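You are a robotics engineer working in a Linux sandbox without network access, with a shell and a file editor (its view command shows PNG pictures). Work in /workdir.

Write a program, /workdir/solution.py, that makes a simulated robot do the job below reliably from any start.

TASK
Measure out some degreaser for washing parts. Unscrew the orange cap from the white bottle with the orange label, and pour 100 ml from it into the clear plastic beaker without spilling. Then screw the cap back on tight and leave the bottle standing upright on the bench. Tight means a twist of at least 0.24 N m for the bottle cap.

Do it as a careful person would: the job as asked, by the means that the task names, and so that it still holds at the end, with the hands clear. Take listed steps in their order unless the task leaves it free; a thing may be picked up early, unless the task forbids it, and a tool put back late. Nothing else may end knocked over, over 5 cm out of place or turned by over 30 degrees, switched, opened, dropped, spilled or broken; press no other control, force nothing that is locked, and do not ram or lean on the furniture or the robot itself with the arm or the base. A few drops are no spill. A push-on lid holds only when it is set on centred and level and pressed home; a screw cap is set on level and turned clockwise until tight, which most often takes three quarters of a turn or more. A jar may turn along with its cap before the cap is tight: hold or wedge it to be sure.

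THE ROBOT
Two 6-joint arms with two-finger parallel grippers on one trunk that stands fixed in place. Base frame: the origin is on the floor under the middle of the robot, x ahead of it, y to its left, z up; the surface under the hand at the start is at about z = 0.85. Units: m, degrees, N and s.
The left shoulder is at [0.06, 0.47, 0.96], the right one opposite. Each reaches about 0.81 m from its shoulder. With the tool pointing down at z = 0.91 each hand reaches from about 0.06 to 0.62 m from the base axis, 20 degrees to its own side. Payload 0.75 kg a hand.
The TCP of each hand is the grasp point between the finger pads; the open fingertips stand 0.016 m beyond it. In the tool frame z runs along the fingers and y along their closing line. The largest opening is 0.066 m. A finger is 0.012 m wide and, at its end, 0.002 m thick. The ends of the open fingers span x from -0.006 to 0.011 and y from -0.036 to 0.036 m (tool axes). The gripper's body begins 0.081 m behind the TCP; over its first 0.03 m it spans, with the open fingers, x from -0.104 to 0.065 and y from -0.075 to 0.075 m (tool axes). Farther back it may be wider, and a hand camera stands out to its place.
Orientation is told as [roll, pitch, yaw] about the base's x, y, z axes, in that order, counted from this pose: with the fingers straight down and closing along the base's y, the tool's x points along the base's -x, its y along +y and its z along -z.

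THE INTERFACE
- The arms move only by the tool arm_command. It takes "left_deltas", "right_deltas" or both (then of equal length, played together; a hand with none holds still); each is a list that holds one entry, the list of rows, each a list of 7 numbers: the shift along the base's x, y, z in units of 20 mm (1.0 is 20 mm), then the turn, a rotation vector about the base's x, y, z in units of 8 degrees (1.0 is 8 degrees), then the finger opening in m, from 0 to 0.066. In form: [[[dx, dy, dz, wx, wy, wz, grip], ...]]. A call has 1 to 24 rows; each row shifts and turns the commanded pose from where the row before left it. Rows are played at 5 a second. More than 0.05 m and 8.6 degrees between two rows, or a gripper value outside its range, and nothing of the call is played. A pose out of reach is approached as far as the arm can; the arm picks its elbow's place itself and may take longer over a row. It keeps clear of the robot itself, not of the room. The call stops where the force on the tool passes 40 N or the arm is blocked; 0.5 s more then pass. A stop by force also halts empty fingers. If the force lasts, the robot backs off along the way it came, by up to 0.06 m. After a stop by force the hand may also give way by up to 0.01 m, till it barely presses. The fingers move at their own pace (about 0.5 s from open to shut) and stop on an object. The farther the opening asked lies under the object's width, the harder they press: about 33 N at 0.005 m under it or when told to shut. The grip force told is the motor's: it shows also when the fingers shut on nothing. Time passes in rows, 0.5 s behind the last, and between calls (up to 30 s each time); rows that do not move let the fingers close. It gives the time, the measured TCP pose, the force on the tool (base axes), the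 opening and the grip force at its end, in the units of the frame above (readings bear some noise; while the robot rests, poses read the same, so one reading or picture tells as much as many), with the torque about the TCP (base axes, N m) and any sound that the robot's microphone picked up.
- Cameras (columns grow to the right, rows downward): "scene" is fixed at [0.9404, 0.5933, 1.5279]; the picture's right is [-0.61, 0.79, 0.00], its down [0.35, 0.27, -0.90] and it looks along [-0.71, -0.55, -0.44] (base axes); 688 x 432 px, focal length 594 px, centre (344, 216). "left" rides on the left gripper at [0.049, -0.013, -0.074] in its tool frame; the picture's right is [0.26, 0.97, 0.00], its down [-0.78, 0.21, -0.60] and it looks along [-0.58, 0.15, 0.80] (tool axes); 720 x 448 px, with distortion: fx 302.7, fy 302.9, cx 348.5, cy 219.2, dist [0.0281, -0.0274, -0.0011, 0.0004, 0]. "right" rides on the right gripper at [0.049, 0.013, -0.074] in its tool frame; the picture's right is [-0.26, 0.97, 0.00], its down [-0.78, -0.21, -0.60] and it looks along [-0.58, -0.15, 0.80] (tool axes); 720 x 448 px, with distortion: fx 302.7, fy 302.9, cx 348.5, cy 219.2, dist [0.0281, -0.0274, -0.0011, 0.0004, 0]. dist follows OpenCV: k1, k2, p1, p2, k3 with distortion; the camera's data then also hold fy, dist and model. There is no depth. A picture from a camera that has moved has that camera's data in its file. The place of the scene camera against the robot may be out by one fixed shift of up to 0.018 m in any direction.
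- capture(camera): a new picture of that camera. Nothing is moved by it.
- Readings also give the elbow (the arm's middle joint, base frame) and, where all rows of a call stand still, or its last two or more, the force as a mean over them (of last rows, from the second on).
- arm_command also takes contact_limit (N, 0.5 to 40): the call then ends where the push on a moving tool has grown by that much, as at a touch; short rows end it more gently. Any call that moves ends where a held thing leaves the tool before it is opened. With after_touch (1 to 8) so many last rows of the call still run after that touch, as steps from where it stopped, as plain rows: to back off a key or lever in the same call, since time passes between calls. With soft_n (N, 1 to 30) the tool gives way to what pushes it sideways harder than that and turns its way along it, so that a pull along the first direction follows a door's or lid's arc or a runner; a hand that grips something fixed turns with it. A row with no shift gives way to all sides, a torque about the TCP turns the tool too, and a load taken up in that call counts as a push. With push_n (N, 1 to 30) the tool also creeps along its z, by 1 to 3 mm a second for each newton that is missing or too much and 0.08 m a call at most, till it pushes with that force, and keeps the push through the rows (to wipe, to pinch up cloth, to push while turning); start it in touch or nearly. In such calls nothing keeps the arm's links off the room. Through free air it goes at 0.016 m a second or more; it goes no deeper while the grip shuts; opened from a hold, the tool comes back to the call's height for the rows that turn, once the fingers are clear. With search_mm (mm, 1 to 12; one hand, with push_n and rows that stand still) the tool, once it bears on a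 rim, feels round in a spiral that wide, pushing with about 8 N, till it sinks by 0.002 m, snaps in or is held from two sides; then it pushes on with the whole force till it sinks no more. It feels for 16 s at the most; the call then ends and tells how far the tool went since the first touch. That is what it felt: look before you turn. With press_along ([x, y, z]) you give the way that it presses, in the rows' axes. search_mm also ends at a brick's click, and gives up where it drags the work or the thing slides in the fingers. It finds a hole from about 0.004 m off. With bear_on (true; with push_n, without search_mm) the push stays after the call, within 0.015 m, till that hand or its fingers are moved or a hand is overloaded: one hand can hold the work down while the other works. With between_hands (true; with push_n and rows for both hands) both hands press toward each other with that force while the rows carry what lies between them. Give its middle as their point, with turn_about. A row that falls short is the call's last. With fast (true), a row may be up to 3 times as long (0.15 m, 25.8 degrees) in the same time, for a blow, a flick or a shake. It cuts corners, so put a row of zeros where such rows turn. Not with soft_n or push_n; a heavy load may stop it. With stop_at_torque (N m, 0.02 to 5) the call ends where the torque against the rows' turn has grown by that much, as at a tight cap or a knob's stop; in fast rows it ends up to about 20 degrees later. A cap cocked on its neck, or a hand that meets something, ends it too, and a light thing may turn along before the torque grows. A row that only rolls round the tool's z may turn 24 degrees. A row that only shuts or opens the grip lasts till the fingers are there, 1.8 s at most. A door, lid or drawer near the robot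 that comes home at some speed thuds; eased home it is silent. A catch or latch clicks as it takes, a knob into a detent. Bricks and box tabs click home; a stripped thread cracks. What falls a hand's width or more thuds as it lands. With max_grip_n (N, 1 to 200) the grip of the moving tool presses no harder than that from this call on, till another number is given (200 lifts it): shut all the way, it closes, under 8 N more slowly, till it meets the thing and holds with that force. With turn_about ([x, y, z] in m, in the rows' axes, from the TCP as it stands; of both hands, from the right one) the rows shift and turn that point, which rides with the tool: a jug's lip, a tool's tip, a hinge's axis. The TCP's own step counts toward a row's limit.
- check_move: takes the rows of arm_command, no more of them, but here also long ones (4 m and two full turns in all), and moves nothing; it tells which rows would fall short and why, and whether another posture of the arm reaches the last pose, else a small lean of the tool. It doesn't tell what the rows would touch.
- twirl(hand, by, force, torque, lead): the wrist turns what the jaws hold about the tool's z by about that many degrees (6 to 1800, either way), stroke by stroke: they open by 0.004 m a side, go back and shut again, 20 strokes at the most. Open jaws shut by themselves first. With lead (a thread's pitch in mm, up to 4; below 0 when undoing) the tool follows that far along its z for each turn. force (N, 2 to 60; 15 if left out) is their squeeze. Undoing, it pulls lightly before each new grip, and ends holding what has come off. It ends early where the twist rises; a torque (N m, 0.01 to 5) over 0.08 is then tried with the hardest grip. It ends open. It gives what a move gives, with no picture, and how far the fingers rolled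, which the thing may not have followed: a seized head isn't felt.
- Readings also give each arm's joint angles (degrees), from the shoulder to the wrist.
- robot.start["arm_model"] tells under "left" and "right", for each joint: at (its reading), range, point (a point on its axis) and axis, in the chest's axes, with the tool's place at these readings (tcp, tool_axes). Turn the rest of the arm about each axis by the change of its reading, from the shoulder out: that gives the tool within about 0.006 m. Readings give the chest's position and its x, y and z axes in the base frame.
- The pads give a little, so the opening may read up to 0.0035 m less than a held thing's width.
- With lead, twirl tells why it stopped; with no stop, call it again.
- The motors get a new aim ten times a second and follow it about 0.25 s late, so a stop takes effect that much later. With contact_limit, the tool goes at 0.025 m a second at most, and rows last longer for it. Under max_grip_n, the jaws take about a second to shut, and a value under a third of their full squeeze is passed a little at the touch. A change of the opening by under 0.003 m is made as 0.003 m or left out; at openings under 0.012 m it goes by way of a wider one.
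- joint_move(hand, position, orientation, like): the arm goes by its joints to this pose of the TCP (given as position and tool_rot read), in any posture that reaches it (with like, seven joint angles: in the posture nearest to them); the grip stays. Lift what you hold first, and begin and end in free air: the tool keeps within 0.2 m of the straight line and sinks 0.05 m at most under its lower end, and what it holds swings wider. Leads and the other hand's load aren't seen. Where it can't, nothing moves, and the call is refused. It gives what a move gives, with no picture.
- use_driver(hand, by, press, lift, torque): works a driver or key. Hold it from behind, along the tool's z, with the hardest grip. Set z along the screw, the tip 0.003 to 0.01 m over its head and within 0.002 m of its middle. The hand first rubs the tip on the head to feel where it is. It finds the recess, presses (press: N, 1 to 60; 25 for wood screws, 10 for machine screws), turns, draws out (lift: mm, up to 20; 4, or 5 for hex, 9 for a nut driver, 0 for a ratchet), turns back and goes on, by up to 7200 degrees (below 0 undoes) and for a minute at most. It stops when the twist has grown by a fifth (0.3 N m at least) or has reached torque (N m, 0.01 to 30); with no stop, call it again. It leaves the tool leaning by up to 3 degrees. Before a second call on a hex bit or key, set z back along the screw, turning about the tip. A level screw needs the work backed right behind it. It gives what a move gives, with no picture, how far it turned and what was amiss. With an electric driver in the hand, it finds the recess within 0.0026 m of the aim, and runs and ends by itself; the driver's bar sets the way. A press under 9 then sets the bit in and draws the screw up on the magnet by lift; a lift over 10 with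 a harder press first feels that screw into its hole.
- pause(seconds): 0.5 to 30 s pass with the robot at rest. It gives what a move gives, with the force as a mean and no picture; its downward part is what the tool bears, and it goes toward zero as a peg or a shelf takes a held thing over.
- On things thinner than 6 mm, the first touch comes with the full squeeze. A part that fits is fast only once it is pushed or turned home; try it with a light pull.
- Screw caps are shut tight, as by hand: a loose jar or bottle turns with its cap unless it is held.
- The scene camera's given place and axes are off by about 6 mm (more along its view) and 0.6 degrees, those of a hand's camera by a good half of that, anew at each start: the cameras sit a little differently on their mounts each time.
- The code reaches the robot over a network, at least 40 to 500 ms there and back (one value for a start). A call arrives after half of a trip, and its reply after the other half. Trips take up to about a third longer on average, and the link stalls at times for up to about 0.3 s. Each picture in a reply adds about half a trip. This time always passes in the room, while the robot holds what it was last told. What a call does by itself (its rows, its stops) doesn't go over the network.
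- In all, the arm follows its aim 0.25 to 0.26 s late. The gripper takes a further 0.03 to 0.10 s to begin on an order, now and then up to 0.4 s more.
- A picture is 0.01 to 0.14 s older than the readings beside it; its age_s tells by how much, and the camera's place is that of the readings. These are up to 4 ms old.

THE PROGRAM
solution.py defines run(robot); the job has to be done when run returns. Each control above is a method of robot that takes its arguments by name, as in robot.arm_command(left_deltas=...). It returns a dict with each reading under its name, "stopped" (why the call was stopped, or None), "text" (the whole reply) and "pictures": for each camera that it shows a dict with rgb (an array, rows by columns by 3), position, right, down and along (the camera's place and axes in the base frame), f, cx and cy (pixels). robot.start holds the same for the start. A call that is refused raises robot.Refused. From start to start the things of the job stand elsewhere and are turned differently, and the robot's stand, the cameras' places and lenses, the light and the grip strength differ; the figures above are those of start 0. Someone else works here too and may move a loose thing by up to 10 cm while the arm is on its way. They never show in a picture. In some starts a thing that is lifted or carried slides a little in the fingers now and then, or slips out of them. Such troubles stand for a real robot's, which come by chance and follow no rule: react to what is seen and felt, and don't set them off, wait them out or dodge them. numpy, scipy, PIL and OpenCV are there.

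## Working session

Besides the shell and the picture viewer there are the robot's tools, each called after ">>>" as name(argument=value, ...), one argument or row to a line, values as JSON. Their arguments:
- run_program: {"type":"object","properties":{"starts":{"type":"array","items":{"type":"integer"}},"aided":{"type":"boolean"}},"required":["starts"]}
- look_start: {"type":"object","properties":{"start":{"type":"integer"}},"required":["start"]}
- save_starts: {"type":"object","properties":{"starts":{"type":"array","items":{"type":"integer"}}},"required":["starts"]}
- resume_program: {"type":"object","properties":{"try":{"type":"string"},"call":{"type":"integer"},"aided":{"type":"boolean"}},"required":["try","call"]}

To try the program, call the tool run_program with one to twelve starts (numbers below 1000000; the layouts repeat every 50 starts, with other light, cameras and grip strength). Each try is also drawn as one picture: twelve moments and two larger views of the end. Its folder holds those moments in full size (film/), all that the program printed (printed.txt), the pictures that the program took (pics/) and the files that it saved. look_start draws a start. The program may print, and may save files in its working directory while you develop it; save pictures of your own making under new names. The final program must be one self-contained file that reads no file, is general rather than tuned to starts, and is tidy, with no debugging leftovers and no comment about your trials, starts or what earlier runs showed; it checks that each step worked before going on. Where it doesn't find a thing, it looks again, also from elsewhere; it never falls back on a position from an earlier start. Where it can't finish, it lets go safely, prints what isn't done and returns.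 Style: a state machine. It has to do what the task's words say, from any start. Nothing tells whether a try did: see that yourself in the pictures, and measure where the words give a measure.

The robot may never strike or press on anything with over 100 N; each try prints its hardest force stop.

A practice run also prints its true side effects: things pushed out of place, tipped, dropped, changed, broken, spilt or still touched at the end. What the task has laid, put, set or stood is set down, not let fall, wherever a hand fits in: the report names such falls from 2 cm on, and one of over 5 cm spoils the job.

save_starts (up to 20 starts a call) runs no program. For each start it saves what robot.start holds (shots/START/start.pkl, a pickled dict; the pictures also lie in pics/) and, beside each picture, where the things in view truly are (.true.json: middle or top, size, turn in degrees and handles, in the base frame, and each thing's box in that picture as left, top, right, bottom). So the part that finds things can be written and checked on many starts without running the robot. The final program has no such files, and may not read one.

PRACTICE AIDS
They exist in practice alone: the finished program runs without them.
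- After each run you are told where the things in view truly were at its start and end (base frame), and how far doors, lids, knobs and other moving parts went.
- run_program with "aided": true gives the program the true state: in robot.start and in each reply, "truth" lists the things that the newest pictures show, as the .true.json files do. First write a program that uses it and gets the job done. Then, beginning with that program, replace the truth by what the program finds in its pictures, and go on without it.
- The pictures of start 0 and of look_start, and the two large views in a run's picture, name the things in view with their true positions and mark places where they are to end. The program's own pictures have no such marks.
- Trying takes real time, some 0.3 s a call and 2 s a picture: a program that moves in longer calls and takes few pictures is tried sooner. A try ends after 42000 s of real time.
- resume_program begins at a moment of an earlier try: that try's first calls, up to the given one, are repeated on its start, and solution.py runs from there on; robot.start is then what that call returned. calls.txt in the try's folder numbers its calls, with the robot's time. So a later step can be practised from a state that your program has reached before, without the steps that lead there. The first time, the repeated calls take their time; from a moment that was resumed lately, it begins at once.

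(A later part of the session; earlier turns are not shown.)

```bash
cd /workdir && cat src/g_job.py
```

```text
# ---------------------------------------------------------------- the job

CAP_GRIP, CAP_PLAY, MOST_LEAN = 0.001, 0.0025, 6.5
BODY_WIDTHS, BOTTLE_WIDTHS, CAP_WIDTHS = (0.056, 0.067), (0.022, 0.067), (0.026, 0.037)
SAFE_TILT, LAST_TILT, PULSE, STOP_LAG = 58.0, 106.0, 5.0, 1.8
HOOK_TILT, HOOK_SHIFT = 8.0, 0.0045
TIGHT, FIRM, LEAST_TURN = 0.29, 0.36, 200
WATCH_RAY = (-0.25, 0.05, 1.0)
WATCHES = (((0.26, 0.34, 1.26), (0.45, 0.03, 0.93)), ((0.30, 0.20, 1.28), (0.45, -0.20, 0.90)),
           ((0.28, 0.40, 1.30), (0.45, 0.18, 0.93)), ((0.38, 0.28, 1.22), (0.42, -0.08, 0.90)))
MOST_VISITS = {"survey": 6, "fetch": 2, "straddle": 8, "regrip": 6, "bring": 24, "unscrew": 6,
               "lay_cap": 4, "seek_cap": 3, "pick_cap": 7, "seat": 5, "tighten": 7, "let_go": 3}
MOST_POURS = 5


class Job:
    """The state machine. Each state is a method that checks its own work and returns the next state.

    Each arm reads the same spot differently. Places are kept as the right arm reads them.
    """

    def __init__(self, robot):
        self.rig = Rig(robot)
        self.left, self.right = self.rig.left, self.rig.right
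        self.visits = Counter()
        self.bench = BENCH            # its height as the scene camera sees it
        self.bottle = None            # the bottle where it stands, or last stood
        self.beaker_at = None         # the middle of the beaker's rim
        self.edge = None              # the x of the bench's front edge
        self.to_room = np.zeros(3)    # from the right arm's places to the scene camera's
        self.to_left = None           # from the right arm's places to the left arm's
        self.azimuth = None           # from where the right hand holds the standing bottle
        self.held = None              # the bottle in the right tool's frame
        self.girth = None             # the opening with which it was taken; it shrinks as the bottle comes to lean
        self.aloft = self.stood = False  # whether it is off the bench, and whether it has been brought to a stand
        self.cap = None               # the cap in the left tool's frame, told as the bottle that it would close
        self.lying = None             # the cap's place on the bench as the left arm reads it, told alike
        self.mouth = None             # the bottle as the left camera last saw it
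        self.beaker = None            # the beaker as the left camera last saw it
        self.rim = None               # where the rim has proved to be while pouring
        self.way = None               # from where the right hand pours
        self.tilt = self.reached = 0.0  # the bottle's tilt now, and when it last poured
        self.dry = 0.0                # the tint of the beaker's wall before anything went in
        self.level = self.volume = 0.0  # what the beaker last showed, and last showed at rest
        self.flow = 0.0
        self.turned, self.idle = 0.0, 0.0  # how far the cap is screwed on, and the twist while it turned freely
        self.opened = self.dosed = self.tight = self.standing = False

    def run(self):
        state = self.survey
        while state:
            name = state.__name__
            self.visits[name] += 1
            if self.visits[name] > MOST_VISITS.get(name, 12):
                self.give_up()
                break
            try:
                state = state()
            except Setback as setback:
                print(f"{name}: {setback}")
                state = self.take_stock
        self.report()

    @property
    def to_pour(self):
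        """After too many failed pours the bottle is at least closed again."""
        return not self.dosed and self.visits["carry"] < MOST_POURS

    @property
    def unmoved(self):
        """Whether the capped bottle stands as it was found. Once carried it may lean, and is no mark to measure from."""
        return not (self.opened or self.aloft or self.stood)

    @property
    def astride(self):
        """Whether the right fingers are round the bottle's body. Even open they rub on it, enough to lift it."""
        grip = self.bottle and self.right.pose.p - self.bottle.p
        return grip is not None and norm(grip[:2]) < 0.03 and grip[2] < BODY[2][0]

    # ------------------------------------------------------------ looking

    def watch(self, number=0):
        """Takes the left hand up and out of the way, to where it overlooks the bench."""
        eye, point = WATCHES[number]
        goal = gazing(np.array(eye), point, WATCH_RAY, (-1, 0, 0))
        if norm(goal.p - self.left.pose.p) > 0.03:
            self.left.swing_to(goal)

    def park(self):
        """Takes the left hand to its side, first up and back from what it is close to."""
        left, way = self.left, PARK.p - self.left.pose.p
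        if norm(way) > 0.04:
            with suppress(Setback):
                left.go(left.pose.shifted(0.2 * way + np.clip(1.09 - left.pose.p[2], 0, 0.06) * UP), 0.02, 0.02, 2)
            left.swing_to(PARK)

    def views(self):
        """Pictures to search in, from ever more places."""
        yield self.rig.scene()
        for number in range(len(WATCHES)):
            self.watch(number)
            yield self.left.look()
            if number % 2:
                yield self.rig.scene()

    def find_both(self, view, near=None):
        """The capped bottle and the beaker, or None for each. The scene camera tells distance best by the bench's height."""
        bottle, beaker = find_bottle(view) if self.unmoved else None, find_beaker(view, near)
        if view.on_hand:
            return bottle, beaker
        if bottle and beaker:
            self.bench = (bottle.p[2] + beaker.p[2]) / 2
        return bottle and grounded(view, bottle, CAP_MIDDLE, self.bench), beaker and grounded(view, beaker, RIM, self.bench)

    def survey(self):
        self.watch()
        self.stood, bottle, beaker, gap = False, None, None, None
        for view in self.views():
            seen, seen_beaker = self.find_both(view)
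            bottle, beaker, gap = bottle or seen, beaker or seen_beaker, gap or seen and edge_gap(view, seen)
            if bottle and beaker and gap:
                self.bottle = Pose([*(bottle.at(CAP_MIDDLE) - self.to_room)[:2], BENCH])
                self.beaker_at, self.edge = beaker.at(RIM) - self.to_room, self.bottle.p[0] - gap
                self.watch()
                return self.approach
        missing = "the bottle" if bottle is None else "the beaker" if beaker is None else "the bench's edge"
        raise Setback(f"{missing} is not to be seen")

    def look_round(self):
        """Looks where the beaker and the bench's edge are, measured from the bottle. What is hidden is taken to have stayed."""
        measured = False
        for look in (self.rig.scene, self.left.look):
            view = look()
            bottle, beaker = self.find_both(view, self.beaker_at + self.to_room)
            shift = self.to_room
            if bottle and norm((bottle.at(CAP_MIDDLE) - self.bottle.at(CAP_MIDDLE))[:2]) < 0.07:
                shift, gap = (bottle.at(CAP_MIDDLE) - self.bottle.at(CAP_MIDDLE)) * [1, 1, 0], edge_gap(view, bottle)
                if gap and not measured and abs(self.bottle.p[0] - gap - self.edge) < 0.05:
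                    self.edge, measured = self.bottle.p[0] - gap, True
            if not view.on_hand:
                self.beaker_at, self.to_room = self.beaker_at + self.to_room - shift, shift
            if beaker:
                self.beaker_at = beaker.at(RIM) - shift
                if measured or not self.unmoved:
                    return

    # ------------------------------------------------------------ taking the bottle

    def hover(self, azimuth, height, back, within):
        """Brings the right hand to a place by the bottle and looks. Returns how far the top was from where it was thought."""
        cap = self.bottle.at(CAP_MIDDLE)
        goal = side_grip(cap, azimuth, cap[2] - BENCH - CAP_MIDDLE + height, back)
        self.right.go(goal.turned(swing(UP, self.bottle.axis)), 0.02 if back else 0.01, within, 6)
        seen = (track_open_bottle if self.opened else track_bottle)(self.right.look(), self.bottle)
        if seen is None:
            raise Setback("the right hand does not see the bottle")
        self.bottle = seen if back < 0.1 else Pose(seen.at(CAP_MIDDLE) - CAP_MIDDLE * UP)
        return norm(seen.at(CAP_MIDDLE) - cap)

    def approach(self):
        """Looks at the bottle from well before it and chooses the way to it."""
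        if self.right.read("joint angles")[5] > 0:
            self.right.flip_to(Pose([0.42, -0.27, 1.11], pointing(28, 0)))
        straight = bearing(self.bottle.p - SHOULDER["right"]) - 8
        self.right.go(side_grip(self.bottle.p, straight, 0.245, 0.2), 0.04, 0.02)
        self.hover(straight, 0.18, 0.2, 0.008)
        if not self.choose_way():
            return self.fetch
        return self.straddle if self.hover(self.azimuth, 0.175, 0.08, 0.004) < 0.025 else self.approach

    def choose_way(self):
        self.look_round()
        way = berth(self.bottle.p, self.beaker_at)
        if way:
            self.azimuth = way[1]
        return way is not None

    def fetch(self):
        """Where the right hand has no way to the bottle, the left one carries it by its cap to a better place."""
        left, seen = self.left, Pose([*(self.bottle.p + self.to_room)[:2], BENCH])
        shift = (stand_for(self.bottle.p, self.beaker_at, self.edge, self.to_room)[0] - self.bottle.p) * [1, 1, 0]
        axes = cap_grip(seen.p, seen.p + shift)
        left.swing_to(before_cap(seen, axes))
        for back in (0.04, 0.02, 0.0, 0.0):
            seen = self.sight_cap(seen)
            left.go(Pose(seen.at(CAP_TOP - 0.004) - back * axes[:, 2], axes), 0.008, 0.002)
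        left.grip(0.0)
        if not left.holds(CAP_WIDTHS):
            raise Setback("the left hand missed the cap")
        left.rise(0.018)
        left.go(left.pose.shifted(shift), 0.012, 0.008)
        left.land()
        self.free_left()
        left.go(left.pose.shifted(-0.06 * axes[:, 2]), 0.015, 0.02, 1)
        return self.survey

    def straddle(self):
        """The bottle is as wide as the open fingers, so they go round its neck and slide down over the shoulder."""
        if not self.opened and not self.choose_way():
            return self.approach
        miss = self.hover(self.azimuth, 0.175, 0.08, 0.004)
        if miss > 0.012:
            return self.straddle if miss < 0.03 or self.opened else self.approach
        self.hover(self.azimuth, 0.170, 0.0, 0.003)
        for _ in range(3):
            if self.hover(self.azimuth, 0.150, 0.0, 0.0015) < 0.002:
                break
        return self.grasp

    def grasp(self):
        right = self.right
        start, neck = right.pose, self.bottle.at(0.150)
        for drop in (0.023, 0.150 - GRIP_HEIGHT):
            right.go(Pose(neck - drop * UP, start.R), 0.005, 0.003, 3)
        return self.shut_right

    def lean(self):
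        """How far the top of the bottle leans away from the right hand that holds it on the bench."""
        tool, capped = self.right.pose, not self.opened
        seen = find_leaning(self.rig.scene(), tool.p + self.to_room + (self.bench - self.bottle.p[2]) * UP, self.held.p[0], capped)
        if seen is None:
            held = find_hold(self.right.look(), capped)
            seen = held and tool @ held
        return 90 - angle(seen.axis, heading(bearing(tool.axis))) if seen else 0.0

    def straighten(self):
        """Moves the right hand till the bottle stands over its foot. False if the foot slides along instead."""
        right, last = self.right, math.inf
        for _ in range(4):
            lean = self.lean()
            if not 0.7 * MOST_LEAN < abs(lean) < last - 2:
                break
            right.nudge(-math.radians(lean) * self.held.p[0] * heading(bearing(right.pose.axis)), pace=0.004)
            last = abs(lean)
        return abs(lean) < MOST_LEAN

    def regrip(self):
        """The bottle has slid in the fingers and may lean. Now that it stands they right it, open and follow it down."""
        print("the bottle has shifted in the fingers")
        right = self.right
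        right.ease(-0.005)
        straight = self.straighten()
        right.ease(0.008)
        right.grip(OPEN)
        if not straight:
            self.straighten()
        right.go(right.pose.shifted(min(self.bottle.p[2] + GRIP_HEIGHT + 0.003 - right.pose.p[2], 0) * UP), 0.005, 0.003, 3)
        return self.shut_right

    def shut_right(self):
        right, self.held = self.right, None
        right.ease(0.008)
        right.grip(0.0)
        if not right.holds(BODY_WIDTHS):
            raise Setback("the right hand has no good hold of the bottle")
        self.girth = right.width
        self.note_standing()
        return self.bring

    def note_standing(self):
        """Takes the bottle to stand on the bench between the right fingers."""
        pose, floor = self.right.pose, self.bottle.p[2]
        self.aloft, self.held = False, grip_at(pose.p[2] - floor)
        self.bottle = Pose([*(pose @ self.held).p[:2], floor], self.bottle.R)

    def check_hold(self):
        """Whether the right fingers are still on the bottle's body. Up on its shoulder, their opening tells how high."""
        if not self.right.holds(BOTTLE_WIDTHS):
            raise Setback("the bottle is not in the right hand")
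        if not self.right.holds(BODY_WIDTHS):
            self.held = grip_at(np.interp(self.right.width, (0.030, BODY_WIDTHS[0]), (0.168, 0.140)))
        return self.right.holds(BODY_WIDTHS)

    def shifted(self):
        """Whether the standing bottle has slid or turned in the right fingers since they took it."""
        if self.held.p[0] > GOOD_GRIP or self.right.width < self.girth - 0.0018:
            return True
        return self.stood and self.visits["regrip"] < 3 and abs(self.lean()) > MOST_LEAN

    def need_hold(self):
        if not self.check_hold() or self.held.p[0] > HIGHEST_GRIP:
            raise Setback("the bottle has slid down too far")

    # ------------------------------------------------------------ moving the bottle

    def clearance(self, tool):
        """How far the right hand and the bottle in it would be from the beaker."""
        return gap_to(self.beaker_at, tool.place(np.vstack([HAND_SHAPE, self.held.place(surface(BODY))])))

    def lift(self):
        """Takes the bottle off the bench. Far out the shoulder is too weak for that, so the bottle is slid in first."""
        arm, height, self.aloft = self.right, self.right.pose.p[2], True
        for _ in range(7):
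            inward = bearing(SHOULDER["right"] - arm.pose.p)
            ways = [0.016 * heading(inward + off) for off in (0, 25, -25, 50, -50)]
            ways = [way for way in ways if self.clearance(arm.pose.shifted(way)) > 0.01
                    and (way[0] > -0.003 or arm.pose.p[0] + way[0] > self.edge + LEAST_GAP)]
< truncated lines 300-561 >
... read.turned(level, self.rim).shifted(self.beaker.at(RIM) - self.rim)
        for slide in slides if view.shows(view.project(guess.at(MOUTH)), 15) else ():
            seen, (ring, white, *_) = refind(view, guess, open_bottle, MOUTH, slide)
            if ring > 0.7 and white > 0.5:
                self.rim = read.at(MOUTH) - level.T @ (seen.at(MOUTH) - self.beaker.at(RIM))
                return True
        return False

    def take_aim(self):
        """Tilts the bottle short of pouring and sets it over the beaker, as one picture shows both."""
        self.beaker = Pose([*(self.beaker_at + self.to_room)[:2], BENCH])
        self.left.grip(0.0)
        self.left.swing_to(lookout(self.beaker.at(0.075), 0.37, 36))
        if self.sight_beaker(self.left.look(), 0.045):
            return self.follow_beaker
        for tilt in (20, 40, SAFE_TILT):
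            self.tilt = tilt
            self.right.go(self.over_beaker(tilt, 0.025), 0.012, 0.008, 2)
        self.held = find_hold(self.right.look(), False) or self.held
        self.need_hold()
        sightings, still = 0, 0.015
        for elevation in (30, 37, 25, 33):
            view = self.left.look()
            if self.sight_beaker(view, still):
                return self.follow_beaker
            if self.sight_spout(view, *((0.015, 0.04) if sightings else (0.06, 0.025))):
                self.right.go(self.over_beaker(self.tilt), 0.008, 0.004)
                sightings, still = sightings + 1, 0.015
                if sightings == 2:
                    break
            else:
                self.left.go(lookout(self.beaker.at(0.075), 0.35, elevation), 0.012, 0.006)
                still = 0.03
        if not sightings:
            raise Setback("the left hand does not see the bottle's mouth")
        self.left.go(lookout(self.beaker.at(0.035), 0.27, 33), 0.012, 0.006)
        view = self.left.look()
        if self.sight_beaker(view, 0.03):
            raise Setback("the beaker was moved")
        if self.level:
            return self.resume
        self.dry = wall_tint(view, self.beaker)
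        return self.pour

    def follow_beaker(self):
        print("the beaker was moved")
        self.set_upright()
        self.park()
        self.way = pour_way(self.rim, self.held, self.edge)
        self.haul(self.over_beaker(0, 0.035), 0.012)
        return self.take_aim

    def tip(self, tilt):
        """Rolls the bottle to some tilt and keeps its mouth over the beaker."""
        miss = self.over_beaker(tilt).p - self.right.pose.p
        spin, self.tilt = (self.tilt - tilt) * self.right.aim.axis, tilt
        if not self.right.nudge(miss * (norm(miss) > 0.005), spin, 0.01):
            raise Setback("the right arm was stopped while pouring")

    def rock(self, spins):
        """Tilts the bottle by the wrist alone, by so many degrees in each row."""
        if not self.right.follow([(np.zeros(3), -spin * self.right.aim.axis) for spin in spins]):
            raise Setback("the right arm was stopped while pouring")
        self.tilt += sum(spins)

    def gauge(self):
        """Reads the level, and keeps track of the beaker and the bottle's mouth."""
        view = self.left.look(0)
        self.need_hold()
        if self.sight_beaker(view, 0.012):
            raise Setback("the beaker was moved")
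        volume = volume_of(wall_tint(view, self.beaker) - self.dry)
        self.level = volume or self.level
        self.sight_spout(view, 0.012, 0.035)
        return volume

    def pour(self):
        """Tilts on while the level rises too slowly. The stream makes waves, so it is stopped well short of the dose."""
        marks, unread = [], 0
        now = tipped_at = self.rig.time
        while self.tilt < LAST_TILT:
            volume = self.gauge()
            tilt = self.reached = self.tilt
            cycle, now = self.rig.time - now, self.rig.time
            unread = unread + 1 if marks and not volume else 0
            self.flow = 8.0
            if volume:
                marks = [mark for mark in marks if mark[0] > now - 6.5] + [(now, volume)]
                if len(marks) > 2:
                    times, volumes = np.transpose(marks)
                    self.flow, volume = np.polyfit(times - now, volumes, 1)
            if unread > 1 or volume + (STOP_LAG + cycle) * np.clip(self.flow, 3.5, 10) > DOSE - 8:
                self.rock([-PULSE / 2] * 2)
                return self.top_up
            if not marks:
                tilt, tipped_at = tilt + max((88 - tilt) / 8, min(0.6 * cycle, 1.1)), now
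            elif self.flow < 2.4 and now > tipped_at + 5:
                tilt, tipped_at = tilt + 1, now
            self.tip(tilt)
        raise Setback("the bottle gives no more")

    def resume(self):
        """Goes on with a pour that was broken off, from a little short of its tilt."""
        goal, self.flow = self.reached - PULSE - 1.5, 0.0
        while self.tilt < goal:
            self.tip(min(self.tilt + 4, goal))
            self.gauge()
        return self.top_up

    def top_up(self):
        """Reads the calm level and adds what is missing in pulses. 'gain' is what a pulse of full length is thought to give."""
        gain, share = 3.2 * np.clip(self.flow, 4, 10), 0.0
        for _ in range(14):
            self.rig.call("pause", seconds=2.0)
            volume = self.gauge()
            if volume < self.volume - 15:
                raise Setback("the level is not to be read")
            if share:
                gain = max(0.6 * (volume - self.volume) / share, 0.5 * gain)
            self.volume, missing = volume, DOSE - volume
            if missing < 2:
                self.dosed = True
                return self.put_back
            if missing > 40:
                self.tip(self.tilt + PULSE)
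                return self.pour
            self.tip(self.tilt + np.clip((missing - gain) / 18, 0.3 * (gain < missing), 1))
            rows = int(np.clip(16 * missing / max(gain, 7) - 2, 0, 14))
            share, self.reached = (rows + 2) / 16, self.tilt + PULSE
            self.rock([PULSE / 5] * 5 + [0] * rows + [-PULSE / 5] * 5)
        raise Setback("the level does not reach the dose")

    def set_upright(self):
        """The right hand needs room for this, so the left one leaves as soon as nothing can run out."""
        for tilt in (75, 66, SAFE_TILT, 40, 20, 0):
            if tilt < self.tilt:
                if tilt < SAFE_TILT:
                    self.park()
                self.right.go(self.over_beaker(tilt, min(0.001 * (85 - tilt), 0.03)), 0.012, 0.008, 2)
                self.tilt = tilt

    def put_back(self):
        self.set_upright()
        self.park()
        return self.bring

    # ------------------------------------------------------------ putting the cap on

    def over_mouth(self, lift):
        """The left tool's pose with the cap in line with the bottle and so far over its seat."""
        cap = self.left.pose @ self.cap
        tool = self.left.pose.turned(swing(cap.axis, self.mouth.axis), cap.at(CAP_MIDDLE))
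        return tool.shifted(self.mouth.at(CAP_MIDDLE + lift) - cap.at(CAP_MIDDLE))

    def cap_gap(self):
        """How high the cap in the left hand is over its seat."""
        return float((self.left.pose @ self.cap).at(CAP_MIDDLE)[2] - self.mouth.at(CAP_MIDDLE)[2])

    def offer(self):
        """Brings the cap over the mouth, with the wrist wound back. Each further try looks from another side."""
        left, self.mouth = self.left, Pose(self.bottle.p + self.to_left)
        azimuth = bearing(self.mouth.p - SHOULDER["left"])
        aside = 0.02 * heading(110 * self.visits["offer"]) * (self.visits["offer"] > 1)
        left.swing_to(Pose(self.mouth.at(CAP_TOP + 0.075) - 0.015 * heading(azimuth) + aside, pointing(azimuth, 82, -WRIST_END + 15)))
        left.roll(left.wrist - WRIST_END)
        self.sight_mouth(0.03)
        left.go(self.over_mouth(0.045), 0.012, 0.004)
        self.sight_mouth(0.008)
        self.to_left = self.mouth.at(CAP_TOP) - CAP_TOP * UP - self.bottle.p
        return self.seat

    def hook(self, low):
        """Lowers the cap aslant, with its skirt beyond one side of the neck, draws it back against the neck and levels it."""
        left = self.left
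        goal = self.over_mouth(0.022)
        goal = goal.turned(turn(HOOK_TILT * np.cross(UP, low)), (goal @ self.cap).at(CAP[0][0])).shifted(HOOK_SHIFT * low)
        left.go(goal, 0.008, 0.002)
        left.steer(goal.p - left.pose.p)
        left.nudge((0.007 - self.cap_gap()) * UP, pace=0.003)
        left.rub(-0.010 * low, 0.003)
        goal = self.over_mouth(self.cap_gap() - 0.008)
        left.nudge(goal.p - left.pose.p, turn_of(goal.R @ left.pose.R.T), 0.003)

    def seat(self):
        """Gets the cap down over the neck. Where it stays on the rim, the next try is from another side."""
        left = self.left
        for attempt in range(3):
            left.roll(left.wrist - WRIST_END)
            left.go(self.over_mouth(0.028), 0.008, 0.002)
            self.sight_mouth(0.005)
            self.hook(heading(bearing(left.pose.p - SHOULDER["left"]) + 90 + 120 * attempt))
            self.past_cap()
            if self.cap_gap() < 0.0075:
                self.opened, self.turned = False, 0.0
                return self.retake
            left.rise(0.012)
        raise Setback("the cap does not go onto the neck")

    def retake(self):
        """Lets the cap settle on the neck and takes it anew, in line with the bottle."""
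        self.take_cap(self.mouth, WRIST_END)
        self.left.ease(-0.002)
        return self.tighten

    def tighten(self):
        """Screws the cap down till the twist rises, then on in small steps till it is firm or the wrist is at its end."""
        left, start, free = self.left, self.left.wrist, True
        if not self.turned:
            left.roll(40, 0.0004)
            self.idle = float(np.clip(left.twist, 0.03, 0.08))
            free = left.roll(160, 0.0015, 14, stop_at_torque=0.2)
        if free:
            left.roll(left.wrist + WRIST_END - 12, 0.0008, 2.5, stop_at_torque=0.12)
        twists, twist = [0.0], 0.0
        while left.wrist > -WRIST_END - 5 and twist < FIRM and len(twists) < 20:
            left.roll(1.5)
            twists.append(left.twist - self.idle)
            twist = np.mean(twists[-2:])
        self.turned += start - left.wrist
        if not left.holds(CAP_WIDTHS):
            raise Setback("the left hand slipped off the cap")
        if twist > (TIGHT if len(twists) == 20 else FIRM):
            self.tight = self.turned > LEAST_TURN
            if not self.tight and self.visits["seat"] < 3:
                print("the cap has jammed on its thread")
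                return self.unscrew
            return self.let_go
        if max(twists) < 0.1 and self.pull_cap():
            print("the cap has not taken its thread")
            return self.offer
        return self.retake

    # ------------------------------------------------------------ letting go

    def free_left(self):
        """Opens the left hand and takes it up from the bottle."""
        left, self.cap = self.left, None
        left.grip(OPEN)
        if left.pose.p[2] < BENCH + CAP_TOP + 0.06:
            left.go(left.pose.shifted(0.06 * UP), 0.012, 0.01)

    def raise_right(self, height):
        """Opens the right hand and lets it slide up the bottle to some height over its foot."""
        self.right.grip(OPEN)
        self.held = None
        self.right.rise(self.bottle.p[2] + height - self.right.pose.p[2])

    def withdraw_right(self):
        right = self.right
        if norm((right.pose.p - self.bottle.p)[:2]) < 0.06:
            self.raise_right(0.163)
            right.go(right.pose.shifted(0.03 * UP - 0.1 * right.pose.axis), 0.015, 0.03, 1)

    def let_go(self):
        """The open right fingers still rub on the bottle, so the left hand holds it down while they slide off upward."""
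        with suppress(Setback):
            self.raise_right(0.138)
        if self.astride:
            raise Setback("the right hand does not slide off the bottle")
        self.free_left()
        self.withdraw_right()
        seen = self.sight_cap(Pose(self.bottle.p + self.to_left))
        self.standing = angle(seen.axis, UP) < 15
        self.left.swing_to(PARK)
        return None

    # ------------------------------------------------------------ setbacks

    def take_stock(self):
        """Stops any flow, sees what each hand still holds and goes on with what is left to do."""
        left, right = self.left, self.right
        if self.held and right.opening == 0 and not right.holds(BOTTLE_WIDTHS):
            print("the bottle has slipped from the right hand")
            self.bottle = Pose([*right.pose.p[:2], self.bottle.p[2]])
            self.held, self.aloft, self.stood, self.tilt = None, False, False, 0.0
        if self.tilt > 70:
            self.rock([-4] * 3)
        self.set_upright()
        if self.tight:
            return self.let_go
        if self.opened and self.cap and not left.holds(CAP_WIDTHS):
            print("the cap has slipped from the left hand")
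            self.cap = None
        if not self.opened:
            if self.held is None and left.holds(CAP_WIDTHS):
                left.land()
            self.free_left()
        if self.held and right.opening == 0:
            return self.put_back
        if self.astride and right.opening == OPEN:
            return self.shut_right
        if self.bottle:
            self.withdraw_right()
        return self.straddle if self.opened else self.survey

    def give_up(self):
        """Sets down what the hands hold, opens them and takes them away as far as the bottle stays put."""
        with suppress(Setback):
            if self.aloft:
                self.put_back()
        with suppress(Setback):
            if self.aloft:
                self.set_down()
        with suppress(Setback):
            if self.opened and self.left.holds(CAP_WIDTHS):
                self.lay_cap()
        with suppress(Setback):
            if self.held and not self.aloft:
                self.right.grip(OPEN)
        with suppress(Setback):
            self.free_left()
            self.park()
        with suppress(Setback):
            if self.bottle and not (self.aloft or self.astride):
                self.withdraw_right()

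    def report(self):
        checks = ((self.dosed, f"the dose is not poured (about {self.level:.0f} ml are in the beaker)"),
                  (self.volume < 1.1 * DOSE, f"too much was poured (about {self.volume:.0f} ml)"),
                  (self.tight, "the cap is not screwed back on tight"),
                  (self.standing, "the bottle was not seen standing free"))
        faults = [text for good, text in checks if not good]
        print("Not done: " + "; ".join(faults) if faults else f"Done: about {self.volume:.0f} ml poured, cap tight, bottle standing")


def run(robot):
    Job(robot).run()
```

```bash
cd /workdir && sed -n 298,565p src/g_job.py
```

```text
            ways = [way for way in ways if self.clearance(arm.pose.shifted(way)) > 0.01
                    and (way[0] > -0.003 or arm.pose.p[0] + way[0] > self.edge + LEAST_GAP)]
            while (strain(arm.pose) < 1 or not ways) and arm.aim.p[2] - arm.pose.p[2] < 0.06:
                if not arm.nudge(0.012 * UP, pace=0.006):
                    break
                if arm.pose.p[2] > height + 0.008:
                    return
            self.need_hold()
            if not ways:
                break
            arm.ease(0.03)
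            arm.nudge(ways[0], pace=0.004)
        raise Setback("the right arm does not lift the bottle")

    def haul(self, goal, pace):
        """Carries the bottle through free air. The stretched arm's friction may read as a push, so a stop is not final."""
        for _ in range(3):
            with suppress(Setback):
                return self.right.go(goal, pace, 0.008, 3)
            self.check_hold()
            pace = 0.006
        self.right.go(goal, pace, 0.008, 3)

    def bring(self):
        """Stands the bottle where the left hand reaches its top from above."""
        if not self.aloft and self.shifted():
            return self.regrip
        self.look_round()
        to_left = self.to_room if self.to_left is None else self.to_left
        place, azimuth = stand_for(self.bottle.p, self.beaker_at, self.edge, to_left)
        inside = self.bottle.p[0] > self.edge + LEAST_GAP - 0.006 and stretch_to(self.bottle.p + to_left) < MOST_STRETCH + 0.01
        if self.stood and inside and self.clearance(holding(self.bottle, self.azimuth, self.held)) > 0.003:
            place, azimuth = self.bottle.p, self.azimuth
        shift = (place - self.bottle.p) * [1, 1, 0]
        if norm(shift) > 0.005 and not self.aloft:
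            self.lift()
        if self.aloft:
            self.bottle = self.bottle.turned(turn((azimuth - self.azimuth) * UP)).shifted(shift)
            self.azimuth = azimuth
            self.set_down()
            return self.bring
        if not self.opened:
            return self.centre
        if self.to_pour:
            return self.lay_cap if self.cap else self.carry
        return self.offer if self.cap else self.pick_cap

    def set_down(self):
        """Carries the bottle to its stand, just over the bench or high where the beaker is in the way, and lands it."""
        self.check_hold()
        start, low = self.right.pose, holding(self.bottle.shifted(0.02 * UP), self.azimuth, self.held)
        if start.p[2] > low.p[2] + 0.04 or min(map(self.clearance, between(start, low, 8))) < 0.012:
            high = low.shifted((RIM + 0.02) * UP)
            self.haul(start.shifted(max(high.p[2] - start.p[2], 0) * UP), 0.01)
            self.haul(high, 0.015)
            self.haul(low.shifted(0.025 * UP), 0.008)
        else:
            self.haul(low, 0.015)
        self.right.land()
        self.check_hold()
        self.note_standing()
        self.stood = True

    # ------------------------------------------------------------ taking the cap off

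    def in_line(self, bottle, height):
        """The left tool's pose on the bottle's axis at some height, rolled as it is now."""
        now = self.left.pose
        return Pose(bottle.at(height), swing(now.axis, -bottle.axis) @ now.R)

    def sight_cap(self, guess):
        seen = (find_lying_cap if self.opened else track_cap)(self.left.look(), guess)
        if seen is None:
            raise Setback("the left hand does not see the cap")
        if self.opened:
            self.lying = seen
        else:
            self.mouth = seen
        return seen

    def centre(self):
        """Brings the open left hand over the cap."""
        place = np.r_[(self.bottle.p + (self.to_room if self.to_left is None else self.to_left))[:2], BENCH]
        azimuth = bearing(place - SHOULDER["left"])
        self.left.swing_to(Pose(place + (CAP_TOP + 0.075) * UP - 0.02 * heading(azimuth), pointing(azimuth, 82)))
        seen = self.sight_cap(Pose(place))
        known, self.to_left = self.to_left is not None, seen.at(CAP_TOP) - CAP_TOP * UP - self.bottle.p
        if not known and room("left", self.in_line(seen, CAP_TOP + 0.04)) < 12:
            self.stood = False
            return self.bring
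        self.left.go(self.in_line(seen, CAP_TOP + 0.04), 0.015, 0.004)
        return self.unscrew if self.to_pour else self.retake

    def close_in(self, seen):
        """Gets the open left fingers round the cap, deep enough to keep it but short of what is under it."""
        left = self.left
        for tries_left in reversed(range(9)):
            seen = self.sight_cap(seen)
            goal = self.in_line(seen, CAP_TOP + CAP_GRIP)
            miss = left.pose.inverse.place(goal.p)
            slack = 1 if tries_left > 1 else 2
            if miss[2] > 0.027:
                left.go(self.in_line(seen, CAP_TOP + 0.022), 0.01, 0.003)
            elif abs(miss[2]) > slack * CAP_PLAY or norm(miss[:2]) > 0.005 or angle(goal.axis, left.pose.axis) > slack * 1.3:
                left.settle(goal, 0.002)
            elif norm(miss[:2]) > slack * 0.0015:
                left.steer(goal.p - left.pose.p)
            else:
                return seen
        raise Setback("the left hand does not get round the cap")

    def take_cap(self, guess, wrist):
        """Shuts the left hand on the cap, along its axis and with the wrist at some angle."""
        left, self.cap = self.left, None
        if left.opening != OPEN:
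            left.grip(OPEN)
        left.roll(left.wrist - wrist)
        seen = self.close_in(guess)
        cap = left.pose.inverse @ seen
        left.grip(0.0)
        if not left.holds(CAP_WIDTHS):
            left.grip(OPEN)
            raise Setback("the left hand missed the cap")
        self.cap = cap

    def pull_cap(self):
        """Lifts the cap gently. Where it holds on to the bottle, the hand goes back down."""
        left = self.left
        start, bottle_height = left.pose, self.right.pose.p[2]
        for _ in range(8):
            left.nudge(-0.008 * start.axis, pace=0.004)
            if self.right.pose.p[2] > bottle_height + 0.004 or not left.holds(CAP_WIDTHS):
                break
            if left.pose.p[2] > start.p[2] + 0.02:
                self.opened, self.mouth = True, start @ self.cap
                self.lying = self.beside_bottle()
                self.sight_mouth(0.008)
                left.go(left.pose.shifted(0.04 * UP), 0.015, 0.015)
                return True
        if left.holds(CAP_WIDTHS):
            left.go(start, 0.005, 0.002)
        return False

    def unscrew(self):
        """Turns the cap as far as the wrist goes. If it doesn't come off then, it gets another turn."""
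        self.take_cap(self.mouth, -WRIST_END)
        self.left.roll(-2 * WRIST_END, -0.0025, 15)
        if not self.pull_cap():
            return self.unscrew
        return self.lay_cap if self.to_pour else self.offer

    def past_cap(self):
        """A picture of the left camera, with the cap in the fingers masked out. Notes where the cap has shifted."""
        view = self.left.look()
        if not self.left.holds(CAP_WIDTHS):
            raise Setback("the cap is not in the left hand")
        fingers, view.hidden = view.hidden, np.zeros_like(view.hidden)
        cap, (sure,) = refind(view, view.tool @ self.cap, loose_cap, CAP_MIDDLE, 0.003, 1.0)
        if sure > 0.5:
            self.cap = self.cap.shifted(view.tool.inverse.place(cap.at(CAP_MIDDLE)) - self.cap.at(CAP_MIDDLE))
        if sure < 0.7:
            other, (surer,) = refind(view, view.tool @ self.cap, loose_cap, CAP_MIDDLE, 0.012, 20)
            if surer > max(sure + 0.05, 0.65):
                cap, self.cap = other, view.tool.inverse @ other
        view.hidden = fingers
        view.hide(cap.place(surface(CAP)), 2)
        return view

    def sight_mouth(self, slide):
        seen = track_open_bottle(self.past_cap(), self.mouth, slide)
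        if seen is None:
            raise Setback("the left hand does not see the open bottle")
        self.mouth = seen

    # ------------------------------------------------------------ the cap on the bench

    def beside_bottle(self):
        """A place for the cap on the bench's free front, with room for the left hand. The bottle shows which way is up."""
        place = np.array([self.edge + SAFE_GAP, self.bottle.p[1] + 0.19, self.bottle.p[2]]) + self.to_left
        return Pose(place - CAP[0][0] * self.mouth.axis, self.mouth.R)

    def over_place(self):
        """Takes the left hand, higher than the bottle, over the cap's place. Returns its pose down there."""
        left, things = self.left, (self.bottle.place(surface(BODY + NECK)), self.right.pose.place(HAND_SHAPE),
                                   surface(BEAKER) + self.beaker_at - RIM * UP)
        tool = way_down(self.lying, np.vstack(things) + self.to_left)
        high = tool.shifted(OVER_BOTTLE * UP)
        left.go(left.pose.shifted(max(high.p[2] - left.pose.p[2], 0) * UP), 0.02, 0.02, 2)
        left.swing_to(high)
        return tool

    def lay_cap(self):
        """Sets the cap down, so that it is safe while the left hand is busy watching."""
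        left = self.left
        left.go(self.over_place().shifted(0.025 * UP), 0.02, 0.005)
        left.land()
        if not left.holds(CAP_WIDTHS):
            raise Setback("the cap is not in the left hand")
        left.ease(0.004)
        self.lying = self.lying.shifted((left.pose @ self.cap).at(CAP_MIDDLE) - self.lying.at(CAP_MIDDLE))
        self.free_left()
        self.sight_cap(self.lying)
        return self.carry

    def seek_cap(self):
        """Looks for the cap all over the bench."""
        for view in self.views():
            shift = np.zeros(3) if view.on_hand else self.to_room - self.to_left + (self.bench - self.bottle.p[2]) * UP
            guess = self.lying.shifted(shift)
            seen = find_lying_cap(view, guess)
            if seen:
                self.lying = grounded(view, seen, CAP_MIDDLE, guess.p[2]).shifted(-shift)
                return self.pick_cap
        raise Setback("the cap is not to be seen")

    def pick_cap(self):
        left, last = self.left, self.lying
        left.grip(OPEN)
        self.over_place()
        view = left.look()
        seen = find_lying_cap(view, last)
        if seen is None:
            return self.seek_cap
        self.lying = grounded(view, seen, CAP_MIDDLE, last.p[2])
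        if norm(self.lying.p - last.p) > 0.03:
            return self.pick_cap
        left.go(self.in_line(self.lying, CAP_TOP + 0.045), 0.02, 0.004)
        self.take_cap(self.lying, left.wrist)
        left.go(left.pose.shifted(OVER_BOTTLE * UP), 0.015, 0.015)
        self.past_cap()
        return self.offer

    # ------------------------------------------------------------ pouring

    def over_beaker(self, tilt, rise=0.0):
        return tipped(self.rim, self.way, tilt, self.held).shifted(rise * UP)

    def carry(self):
        """Takes the open bottle upright to a place over the beaker."""
        self.left.swing_to(PARK)
        self.look_round()
        self.rim = np.array([*self.beaker_at[:2], self.bottle.p[2] + RIM])
        self.way = pour_way(self.rim, self.held, self.edge)
        self.lift()
        start, goal = self.right.pose, self.over_beaker(0, 0.035)
        self.haul(Pose([*(start.p - 0.015 * unit(start.p - SHOULDER["right"]))[:2], goal.p[2]], start.R), 0.01)
        self.need_hold()
        self.haul(goal, 0.015)
        return self.take_aim

    def sight_beaker(self, view, still):
        """Finds the beaker anew. If it is farther off than 'still' it has been moved, and the rim's place follows."""
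        seen = track_beaker(view, self.beaker)
        if seen is None:
            raise Setback("the left hand does not see the beaker")
        shift, self.beaker = (seen.at(RIM) - self.beaker.at(RIM)) * [1, 1, 0], seen
        if norm(shift) > still:
            self.rim, self.beaker_at, self.dry = self.rim + shift, self.beaker_at + shift, 0.0
        return norm(shift) > still

    def sight_spout(self, view, *slides):
        """Measures the rim's place from the bottle's mouth, if the picture shows it."""
        read, level = self.right.pose @ self.held, swing(UP, self.beaker.axis)
        guess = read.turned(level, self.rim).shifted(self.beaker.at(RIM) - self.rim)
        for slide in slides if view.shows(view.project(guess.at(MOUTH)), 15) else ():
            seen, (ring, white, *_) = refind(view, guess, open_bottle, MOUTH, slide)
            if ring > 0.7 and white > 0.5:
                self.rim = read.at(MOUTH) - level.T @ (seen.at(MOUTH) - self.beaker.at(RIM))
```

```bash
cd /workdir && cat src/a_head.py src/b_view.py
```

```text
"""Pour 100 ml of degreaser from the capped bottle into the beaker, then close the bottle.

The right hand holds and tips the bottle. The left hand works the cap, which lies on the
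bench meanwhile, and its camera watches the level. The arms' readings are some degrees off,
so every fine move is made from what the camera of a hand sees.
Lengths are in m, angles in degrees, volumes in ml.
"""
import math
from collections import Counter
from contextlib import suppress
from functools import cache, cached_property, partial
from itertools import product

import cv2
import numpy as np
from scipy.ndimage import gaussian_filter1d
from scipy.optimize import least_squares
from scipy.spatial.distance import cdist
from scipy.spatial.transform import Rotation

UP = np.array([0.0, 0.0, 1.0])
BENCH, BENCH_FACE = 0.85, 0.03
DOSE = 100.0

# The things are solids of revolution: (height over the foot, radius).
BODY = ((0.0, 0.0308), (0.004, 0.0338), (0.126, 0.0338), (0.132, 0.0328), (0.163, 0.0156))
RING = ((0.1707, 0.0166), (0.1727, 0.0166))
NECK = ((0.1727, 0.014), (0.188, 0.014))
CAP = ((0.175, 0.017), (0.190, 0.017), (0.191, 0.016))
MOUTH, BORE, CAP_MIDDLE, CAP_TOP = 0.188, 0.0128, 0.183, 0.191
BEAKER = ((0.004, 0.043), (0.090, 0.0435))
BEAKER_TOP = ((0.082, 0.046), (0.090, 0.046))
RIM, RIM_RADIUS = 0.089, 0.042


class Setback(Exception):
    """A step did not work."""


# ---------------------------------------------------------------- geometry

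def norm(v):
    return float(np.linalg.norm(v))


def unit(v):
    return np.asarray(v, float) / norm(v)


def turn(vector):
    """Rotation matrix of a rotation vector."""
    return Rotation.from_rotvec(np.asarray(vector, float), degrees=True).as_matrix()


def turn_of(matrix):
    return Rotation.from_matrix(matrix).as_rotvec(degrees=True)


def swing(a, b):
    """The least rotation that takes direction a to direction b."""
    axis = np.cross(a, b)
    return turn(axis / max(norm(axis), 1e-9) * angle(a, b))


def angle(a, b):
    return math.degrees(math.atan2(norm(np.cross(a, b)), float(np.dot(a, b))))


def heading(degrees):
    return np.array([math.cos(math.radians(degrees)), math.sin(math.radians(degrees)), 0.0])


def bearing(v):
    return math.degrees(math.atan2(v[1], v[0]))


def circle(height, radius, count=48):
    a = np.linspace(0, 2 * np.pi, count, endpoint=False)
    return np.c_[radius * np.cos(a), radius * np.sin(a), np.full(count, height)]


def finger(side, width):
    """The corners of a finger in the tool's frame."""
    sections = ((0.016, 0.006, 0.003), (-0.030, 0.016, 0.024), (-0.062, 0.024, 0.045))
    return np.array([(x, side * (width / 2 + y), z) for z, half, thick in sections for x in (-half, half) for y in (0, thick)])


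class Pose:
    """A place p and axes R. For a thing, p is the middle of its foot and z its axis."""

    def __init__(self, p, R=None):
        self.p = np.array(p, float)
        self.R = np.eye(3) if R is None else np.array(R, float)

    def __matmul__(self, other):
        return Pose(self.place(other.p), self.R @ other.R)

    @property
    def axis(self):
        return self.R[:, 2]

    @property
    def inverse(self):
        return Pose(-self.R.T @ self.p, self.R.T)

    def place(self, local):
        return np.asarray(local, float) @ self.R.T + self.p

    def at(self, height):
        return self.p + height * self.axis

    def shifted(self, by):
        return Pose(self.p + by, self.R)

    def turned(self, rotation, about=None):
        about = self.p if about is None else about
        return Pose(about + rotation @ (self.p - about), rotation @ self.R)


# ---------------------------------------------------------------- pictures

def blur(image, sigma):
    return cv2.GaussianBlur(image, (0, 0), sigma)


def sample(image, uv):
    """Values of an image at pixel places of any shape; places outside take the edge's."""
    flat = np.nan_to_num(uv.reshape(-1, 2)).astype(np.float32)
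    rows = -(-len(flat) // 1024)
    grid = np.resize(flat, (rows, 1024, 2))
    values = cv2.remap(image, grid, None, cv2.INTER_LINEAR, borderMode=cv2.BORDER_REPLICATE)
    return values.reshape(-1, *image.shape[2:])[:len(flat)].reshape(uv.shape[:-1] + image.shape[2:])


class View:
    """A picture with its camera. Pixels where 'hidden' is set tell nothing."""

    def __init__(self, picture, tool=None, width=0.0):
        self.rgb = picture["rgb"][..., :3].astype(np.float32)
        self.eye = np.array(picture["position"], float)
        self.axes = np.array([picture[k] for k in ("right", "down", "along")], float)
        self.focal = np.array([picture["f"], picture.get("fy", picture["f"])], float)
        self.centre = np.array([picture["cx"], picture["cy"]], float) - 0.5
        self.dist = np.array(picture.get("dist", np.zeros(5)), float)
        self.hidden = np.zeros(self.rgb.shape[:2], np.float32)
        self.tool, self.on_hand = tool, tool is not None
        self.doubt = 0.06 if self.on_hand else 0.01
        if self.on_hand:
            for side in (1, -1):
                self.hide(tool.place(finger(side, width)), 7)

    def pinhole(self, points):
        c = (np.asarray(points) - self.eye) @ self.axes.T
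        return c[..., :2] / np.maximum(c[..., 2:], 1e-3)

    def project(self, points):
        xy = self.pinhole(points)
        x, y = np.moveaxis(xy / np.maximum(np.linalg.norm(xy, axis=-1, keepdims=True) / 4, 1), -1, 0)
        k1, k2, p1, p2, k3 = self.dist
        r = np.minimum(x * x + y * y, 2.2)
        gain = 1 + r * (k1 + r * (k2 + r * k3))
        bent = np.stack([x * gain + 2 * p1 * x * y + p2 * (r + 2 * x * x),
                         y * gain + p1 * (r + 2 * y * y) + 2 * p2 * x * y], -1)
        return bent * self.focal + self.centre

    def rays(self, uv):
        flat = (np.reshape(uv, (-1, 1, 2)) - self.centre) / self.focal
        xy = cv2.undistortPoints(flat, np.eye(3), self.dist)[:, 0]
        rays = np.c_[xy, np.ones(len(xy))] @ self.axes
        return rays / np.linalg.norm(rays, axis=1, keepdims=True)

    def shows(self, uv, margin=2):
        rows, columns = self.hidden.shape
        inside = ((uv >= margin) & (uv <= np.array([columns, rows]) - 1 - margin)).all(-1)
        return inside & (sample(self.hidden, uv) < 0.5)

    def hide(self, points, margin=3):
        """Marks the convex outline of these points as hidden."""
        hull = cv2.convexHull(np.round(self.project(points)).astype(np.int32))
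        cv2.fillConvexPoly(self.hidden, hull, 1.0)
        cv2.polylines(self.hidden, [hull], True, 1.0, 2 * margin)

    @cached_property
    def smooth(self):
        return blur(self.rgb, 0.7)

    @cached_property
    def redness(self):
        """High on the cap, ring and label; nil or less on the bench, on white and on black."""
        red, green, blue = np.moveaxis(self.smooth, 2, 0)
        return red - green - 0.9 * np.maximum(green - blue, 0)

    @cached_property
    def orange(self):
        return self.redness / (self.smooth[..., 0] + 50)

    @cached_property
    def bright(self):
        return self.smooth.max(2)

    @cached_property
    def pale(self):
        """The log of the weakest colour: high on white things, low on the bench."""
        return np.log(self.smooth.min(2) + 20)

    @cached_property
    def tones(self):
        return np.dstack([np.log(self.smooth + 30), 2.5 * self.orange])


# ---------------------------------------------------------------- fitting outlines
# A contour is (points in the thing's frame, their outward normals in the picture, cue).
# A cue tells how much the picture looks like that contour along the normals.

def across(image, uv, normal, steps, width=1):
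    tangent = normal[:, ::-1] * [1, -1]
    line = uv[:, None] + steps[None, :, None] * normal[:, None]
    return np.mean([sample(image, line + k * tangent[:, None]) for k in range(-width, width + 1)], 0)


def orange_edge(view, uv, normal, steps):
    light = sample(view.smooth, uv - 2 * normal)[:, :1] + 50
    return (across(view.redness, uv, normal, steps - 1.2) - across(view.redness, uv, normal, steps + 1.2)) / (0.1 * light)


def any_edge(view, uv, normal, steps):
    step = across(view.tones, uv, normal, steps - 1.2, 3) - across(view.tones, uv, normal, steps + 1.2, 3)
    return np.linalg.norm(step, axis=-1) / 0.25


def white_inside(view, uv, normal, steps):
    return any_edge(view, uv, normal, steps) * (across(view.orange, uv, normal, steps - 4) < 0.06)


def dark_inside(view, uv, normal, steps):
    return (across(view.bright, uv, normal, steps + 1, 2) - across(view.bright, uv, normal, steps - 1, 2)) / 40


def dim_inside(view, uv, normal, steps):
    red = view.tones[..., 0].copy()
    return (across(red, uv, normal, steps + 1.2, 4) - across(red, uv, normal, steps - 1.2, 4)) / 0.13


def white_line(view, uv, normal, steps):
    sides = np.maximum(across(view.pale, uv, normal, steps - 3, 2), across(view.pale, uv, normal, steps + 3, 2))
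    return (across(view.pale, uv, normal, steps, 2) - sides) / 0.3


@cache
def surface(profile):
    heights, radii = np.array(profile).T
    levels = np.union1d(heights, np.arange(heights[0], heights[-1], 0.012))
    return np.vstack([circle(level, np.interp(level, heights, radii), 72) for level in levels])


def silhouette(view, pose, profile):
    """The corners of a convex part's outline, in order, in the thing's frame."""
    local = surface(profile)
    xy = view.pinhole(pose.place(local))
    near = np.linalg.norm(xy, axis=1) < 2
    if near.sum() < 3:
        return local[:3]
    return local[near][cv2.convexHull((xy[near] * 1000).astype(np.float32), returnPoints=False)[:, 0]]


def outline(view, pose, profile, cue, count=64, behind=()):
    """The outline of a convex part, less what falls within the parts that 'behind' lists."""
    corners = silhouette(view, pose, profile)
    corners = np.vstack([corners, corners[0]])
    run = np.r_[0, np.cumsum(np.linalg.norm(np.diff(view.project(pose.place(corners)), axis=0), axis=1))] + 1e-9
    places = np.linspace(0, run[-1], count, endpoint=False)

    def along(where):
        return np.column_stack([np.interp(where % run[-1], run, corners[:, k]) for k in range(3)])

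    points = along(places)
    tangent = view.project(pose.place(along(places + 1.5))) - view.project(pose.place(along(places - 1.5)))
    return trimmed(view, pose, (points, normals(view.project(pose.place(points)), tangent), cue), behind)


def hoop(view, pose, height, radius, cue, count=64, behind=()):
    """A circle round the thing's axis."""
    points = circle(height, radius, count)
    uv = view.project(pose.place(points))
    return trimmed(view, pose, (points, normals(uv, np.roll(uv, 1, 0) - np.roll(uv, -1, 0)), cue), behind)


def normals(uv, tangent, inside=None):
    normal = tangent[:, ::-1] * [1, -1] / np.maximum(np.linalg.norm(tangent, axis=1, keepdims=True), 1e-9)
    return normal * np.sign(((uv - (uv.mean(0) if inside is None else inside)) * normal).sum())


def trimmed(view, pose, contour, profiles):
    points, normal, cue = contour
    uv = view.project(pose.place(points))
    keep = view.shows(uv)
    for profile in profiles:
        hull = view.project(pose.place(silhouette(view, pose, profile))).astype(np.float32)
        keep &= np.array([cv2.pointPolygonTest(hull, (float(u), float(v)), True) < -1.5 for u, v in uv])
    return points[keep], normal[keep], cue


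def trace(view, pose, contours, reach):
    """For each contour point: where its cue peaks within reach pixels, and how surely."""
    steps = np.arange(-reach, reach + 0.01, 0.5)
    rows = []
    for points, normal, cue in contours:
        if len(points):
            uv = view.project(pose.place(points))
            response = cue(view, uv, normal, steps)
            best = np.clip((response * (1 - 0.3 * (steps / reach) ** 2)).argmax(1), 1, len(steps) - 2)
            before, peak, after = (response[np.arange(len(uv)), best + k] for k in (-1, 0, 1))
            offset = steps[best] + 0.5 * np.clip((after - before) / np.maximum(4 * peak - 2 * before - 2 * after, 1e-6), -1, 1)
            rows.append(np.c_[points, normal, uv + offset[:, None] * normal, offset, np.clip(peak, 0, 1)])
    rows = np.vstack(rows) if rows else np.zeros((0, 9))
    return rows[:, :3], rows[:, 3:5], rows[:, 5:7], rows[:, 7], rows[:, 8]


def support(view, pose, contours):
    """The share of the contours that the picture bears out."""
    *_, offset, sure = trace(view, pose, contours, 3)
    return float(np.mean((abs(offset) < 1.5) * sure)) if len(sure) >= 12 else 0.0


def fit(view, pose, contours_of, pivot, reaches, slack=0.05, rise=0.05, lean=0.0, prior=None):
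    """Moves a thing's pose till its contours lie on the picture's.

    slack, rise and lean tell how far the point at height 'pivot' may be off the prior's
    sideways and upward, and its axis off the prior's direction.
    """
    prior = pose if prior is None else prior
    for reach in reaches:
        points, normal, target, _, sure = trace(view, pose, contours_of(pose), reach)
        if len(points) < 8:
            break
        scale = max(0.6, reach / 4)

        def moved(x, start=pose):
            tilt = start.R @ [x[3], x[4], 0] if lean else np.zeros(3)
            return start.turned(turn(tilt), start.at(pivot)).shifted(x[:3] / 1000)

        def misfit(x):
            trial = moved(x)
            miss = ((view.project(trial.place(points)) - target) * normal).sum(1) / scale
            drift = (trial.at(pivot) - prior.at(pivot)) / [slack, slack, rise]
            tilt = np.degrees(trial.axis - prior.axis) / lean if lean else x[3:]
            return np.r_[0.6 * sure * np.sign(miss) * np.sqrt(np.log1p(miss ** 2)), drift, tilt]

        pose = moved(least_squares(misfit, np.zeros(5), max_nfev=12).x)
    return pose


def best_of(view, contours, trials):
    """The trial pose at which the picture bears the contours out best, give or take two pixels."""
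    places, axes = np.array([t.p for t in trials]), np.array([t.R for t in trials])
    score = np.zeros(len(trials))
    for points, normal, cue in contours:
        if len(points):
            uv = view.project(np.einsum("nij,mj->nmi", axes, points) + places[:, None]).reshape(-1, 2)
            response = cue(view, uv, np.tile(normal, (len(trials), 1)), np.array([-1.5, 0, 1.5])).max(1)
            score += (np.clip(response, 0, 1) * view.shows(uv)).reshape(len(trials), -1).mean(1)
    return trials[score.argmax()]


def leaned(pose, pivot, most, step):
    """The pose, leaned every way about the point at height 'pivot'."""
    steps = np.arange(-most, most + 0.01, step)
    return [pose.turned(turn(pose.R @ [a, b, 0]), pose.at(pivot))
            for a in steps for b in steps if math.hypot(a, b) <= most + step / 2]


def slid(view, pose, pivot, most):
    """The pose, shifted every way across the line of sight, in steps of a few pixels."""
    sight = pose.at(pivot) - view.eye
    side = unit(np.cross(sight, view.axes[1]))
    down = unit(np.cross(sight, side))
    steps = np.arange(-most, most + 1e-6, max(2.5 * norm(sight) / view.focal[0], most / 20))
    return [pose.shifted(a * side + b * down) for a in steps for b in steps]
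```

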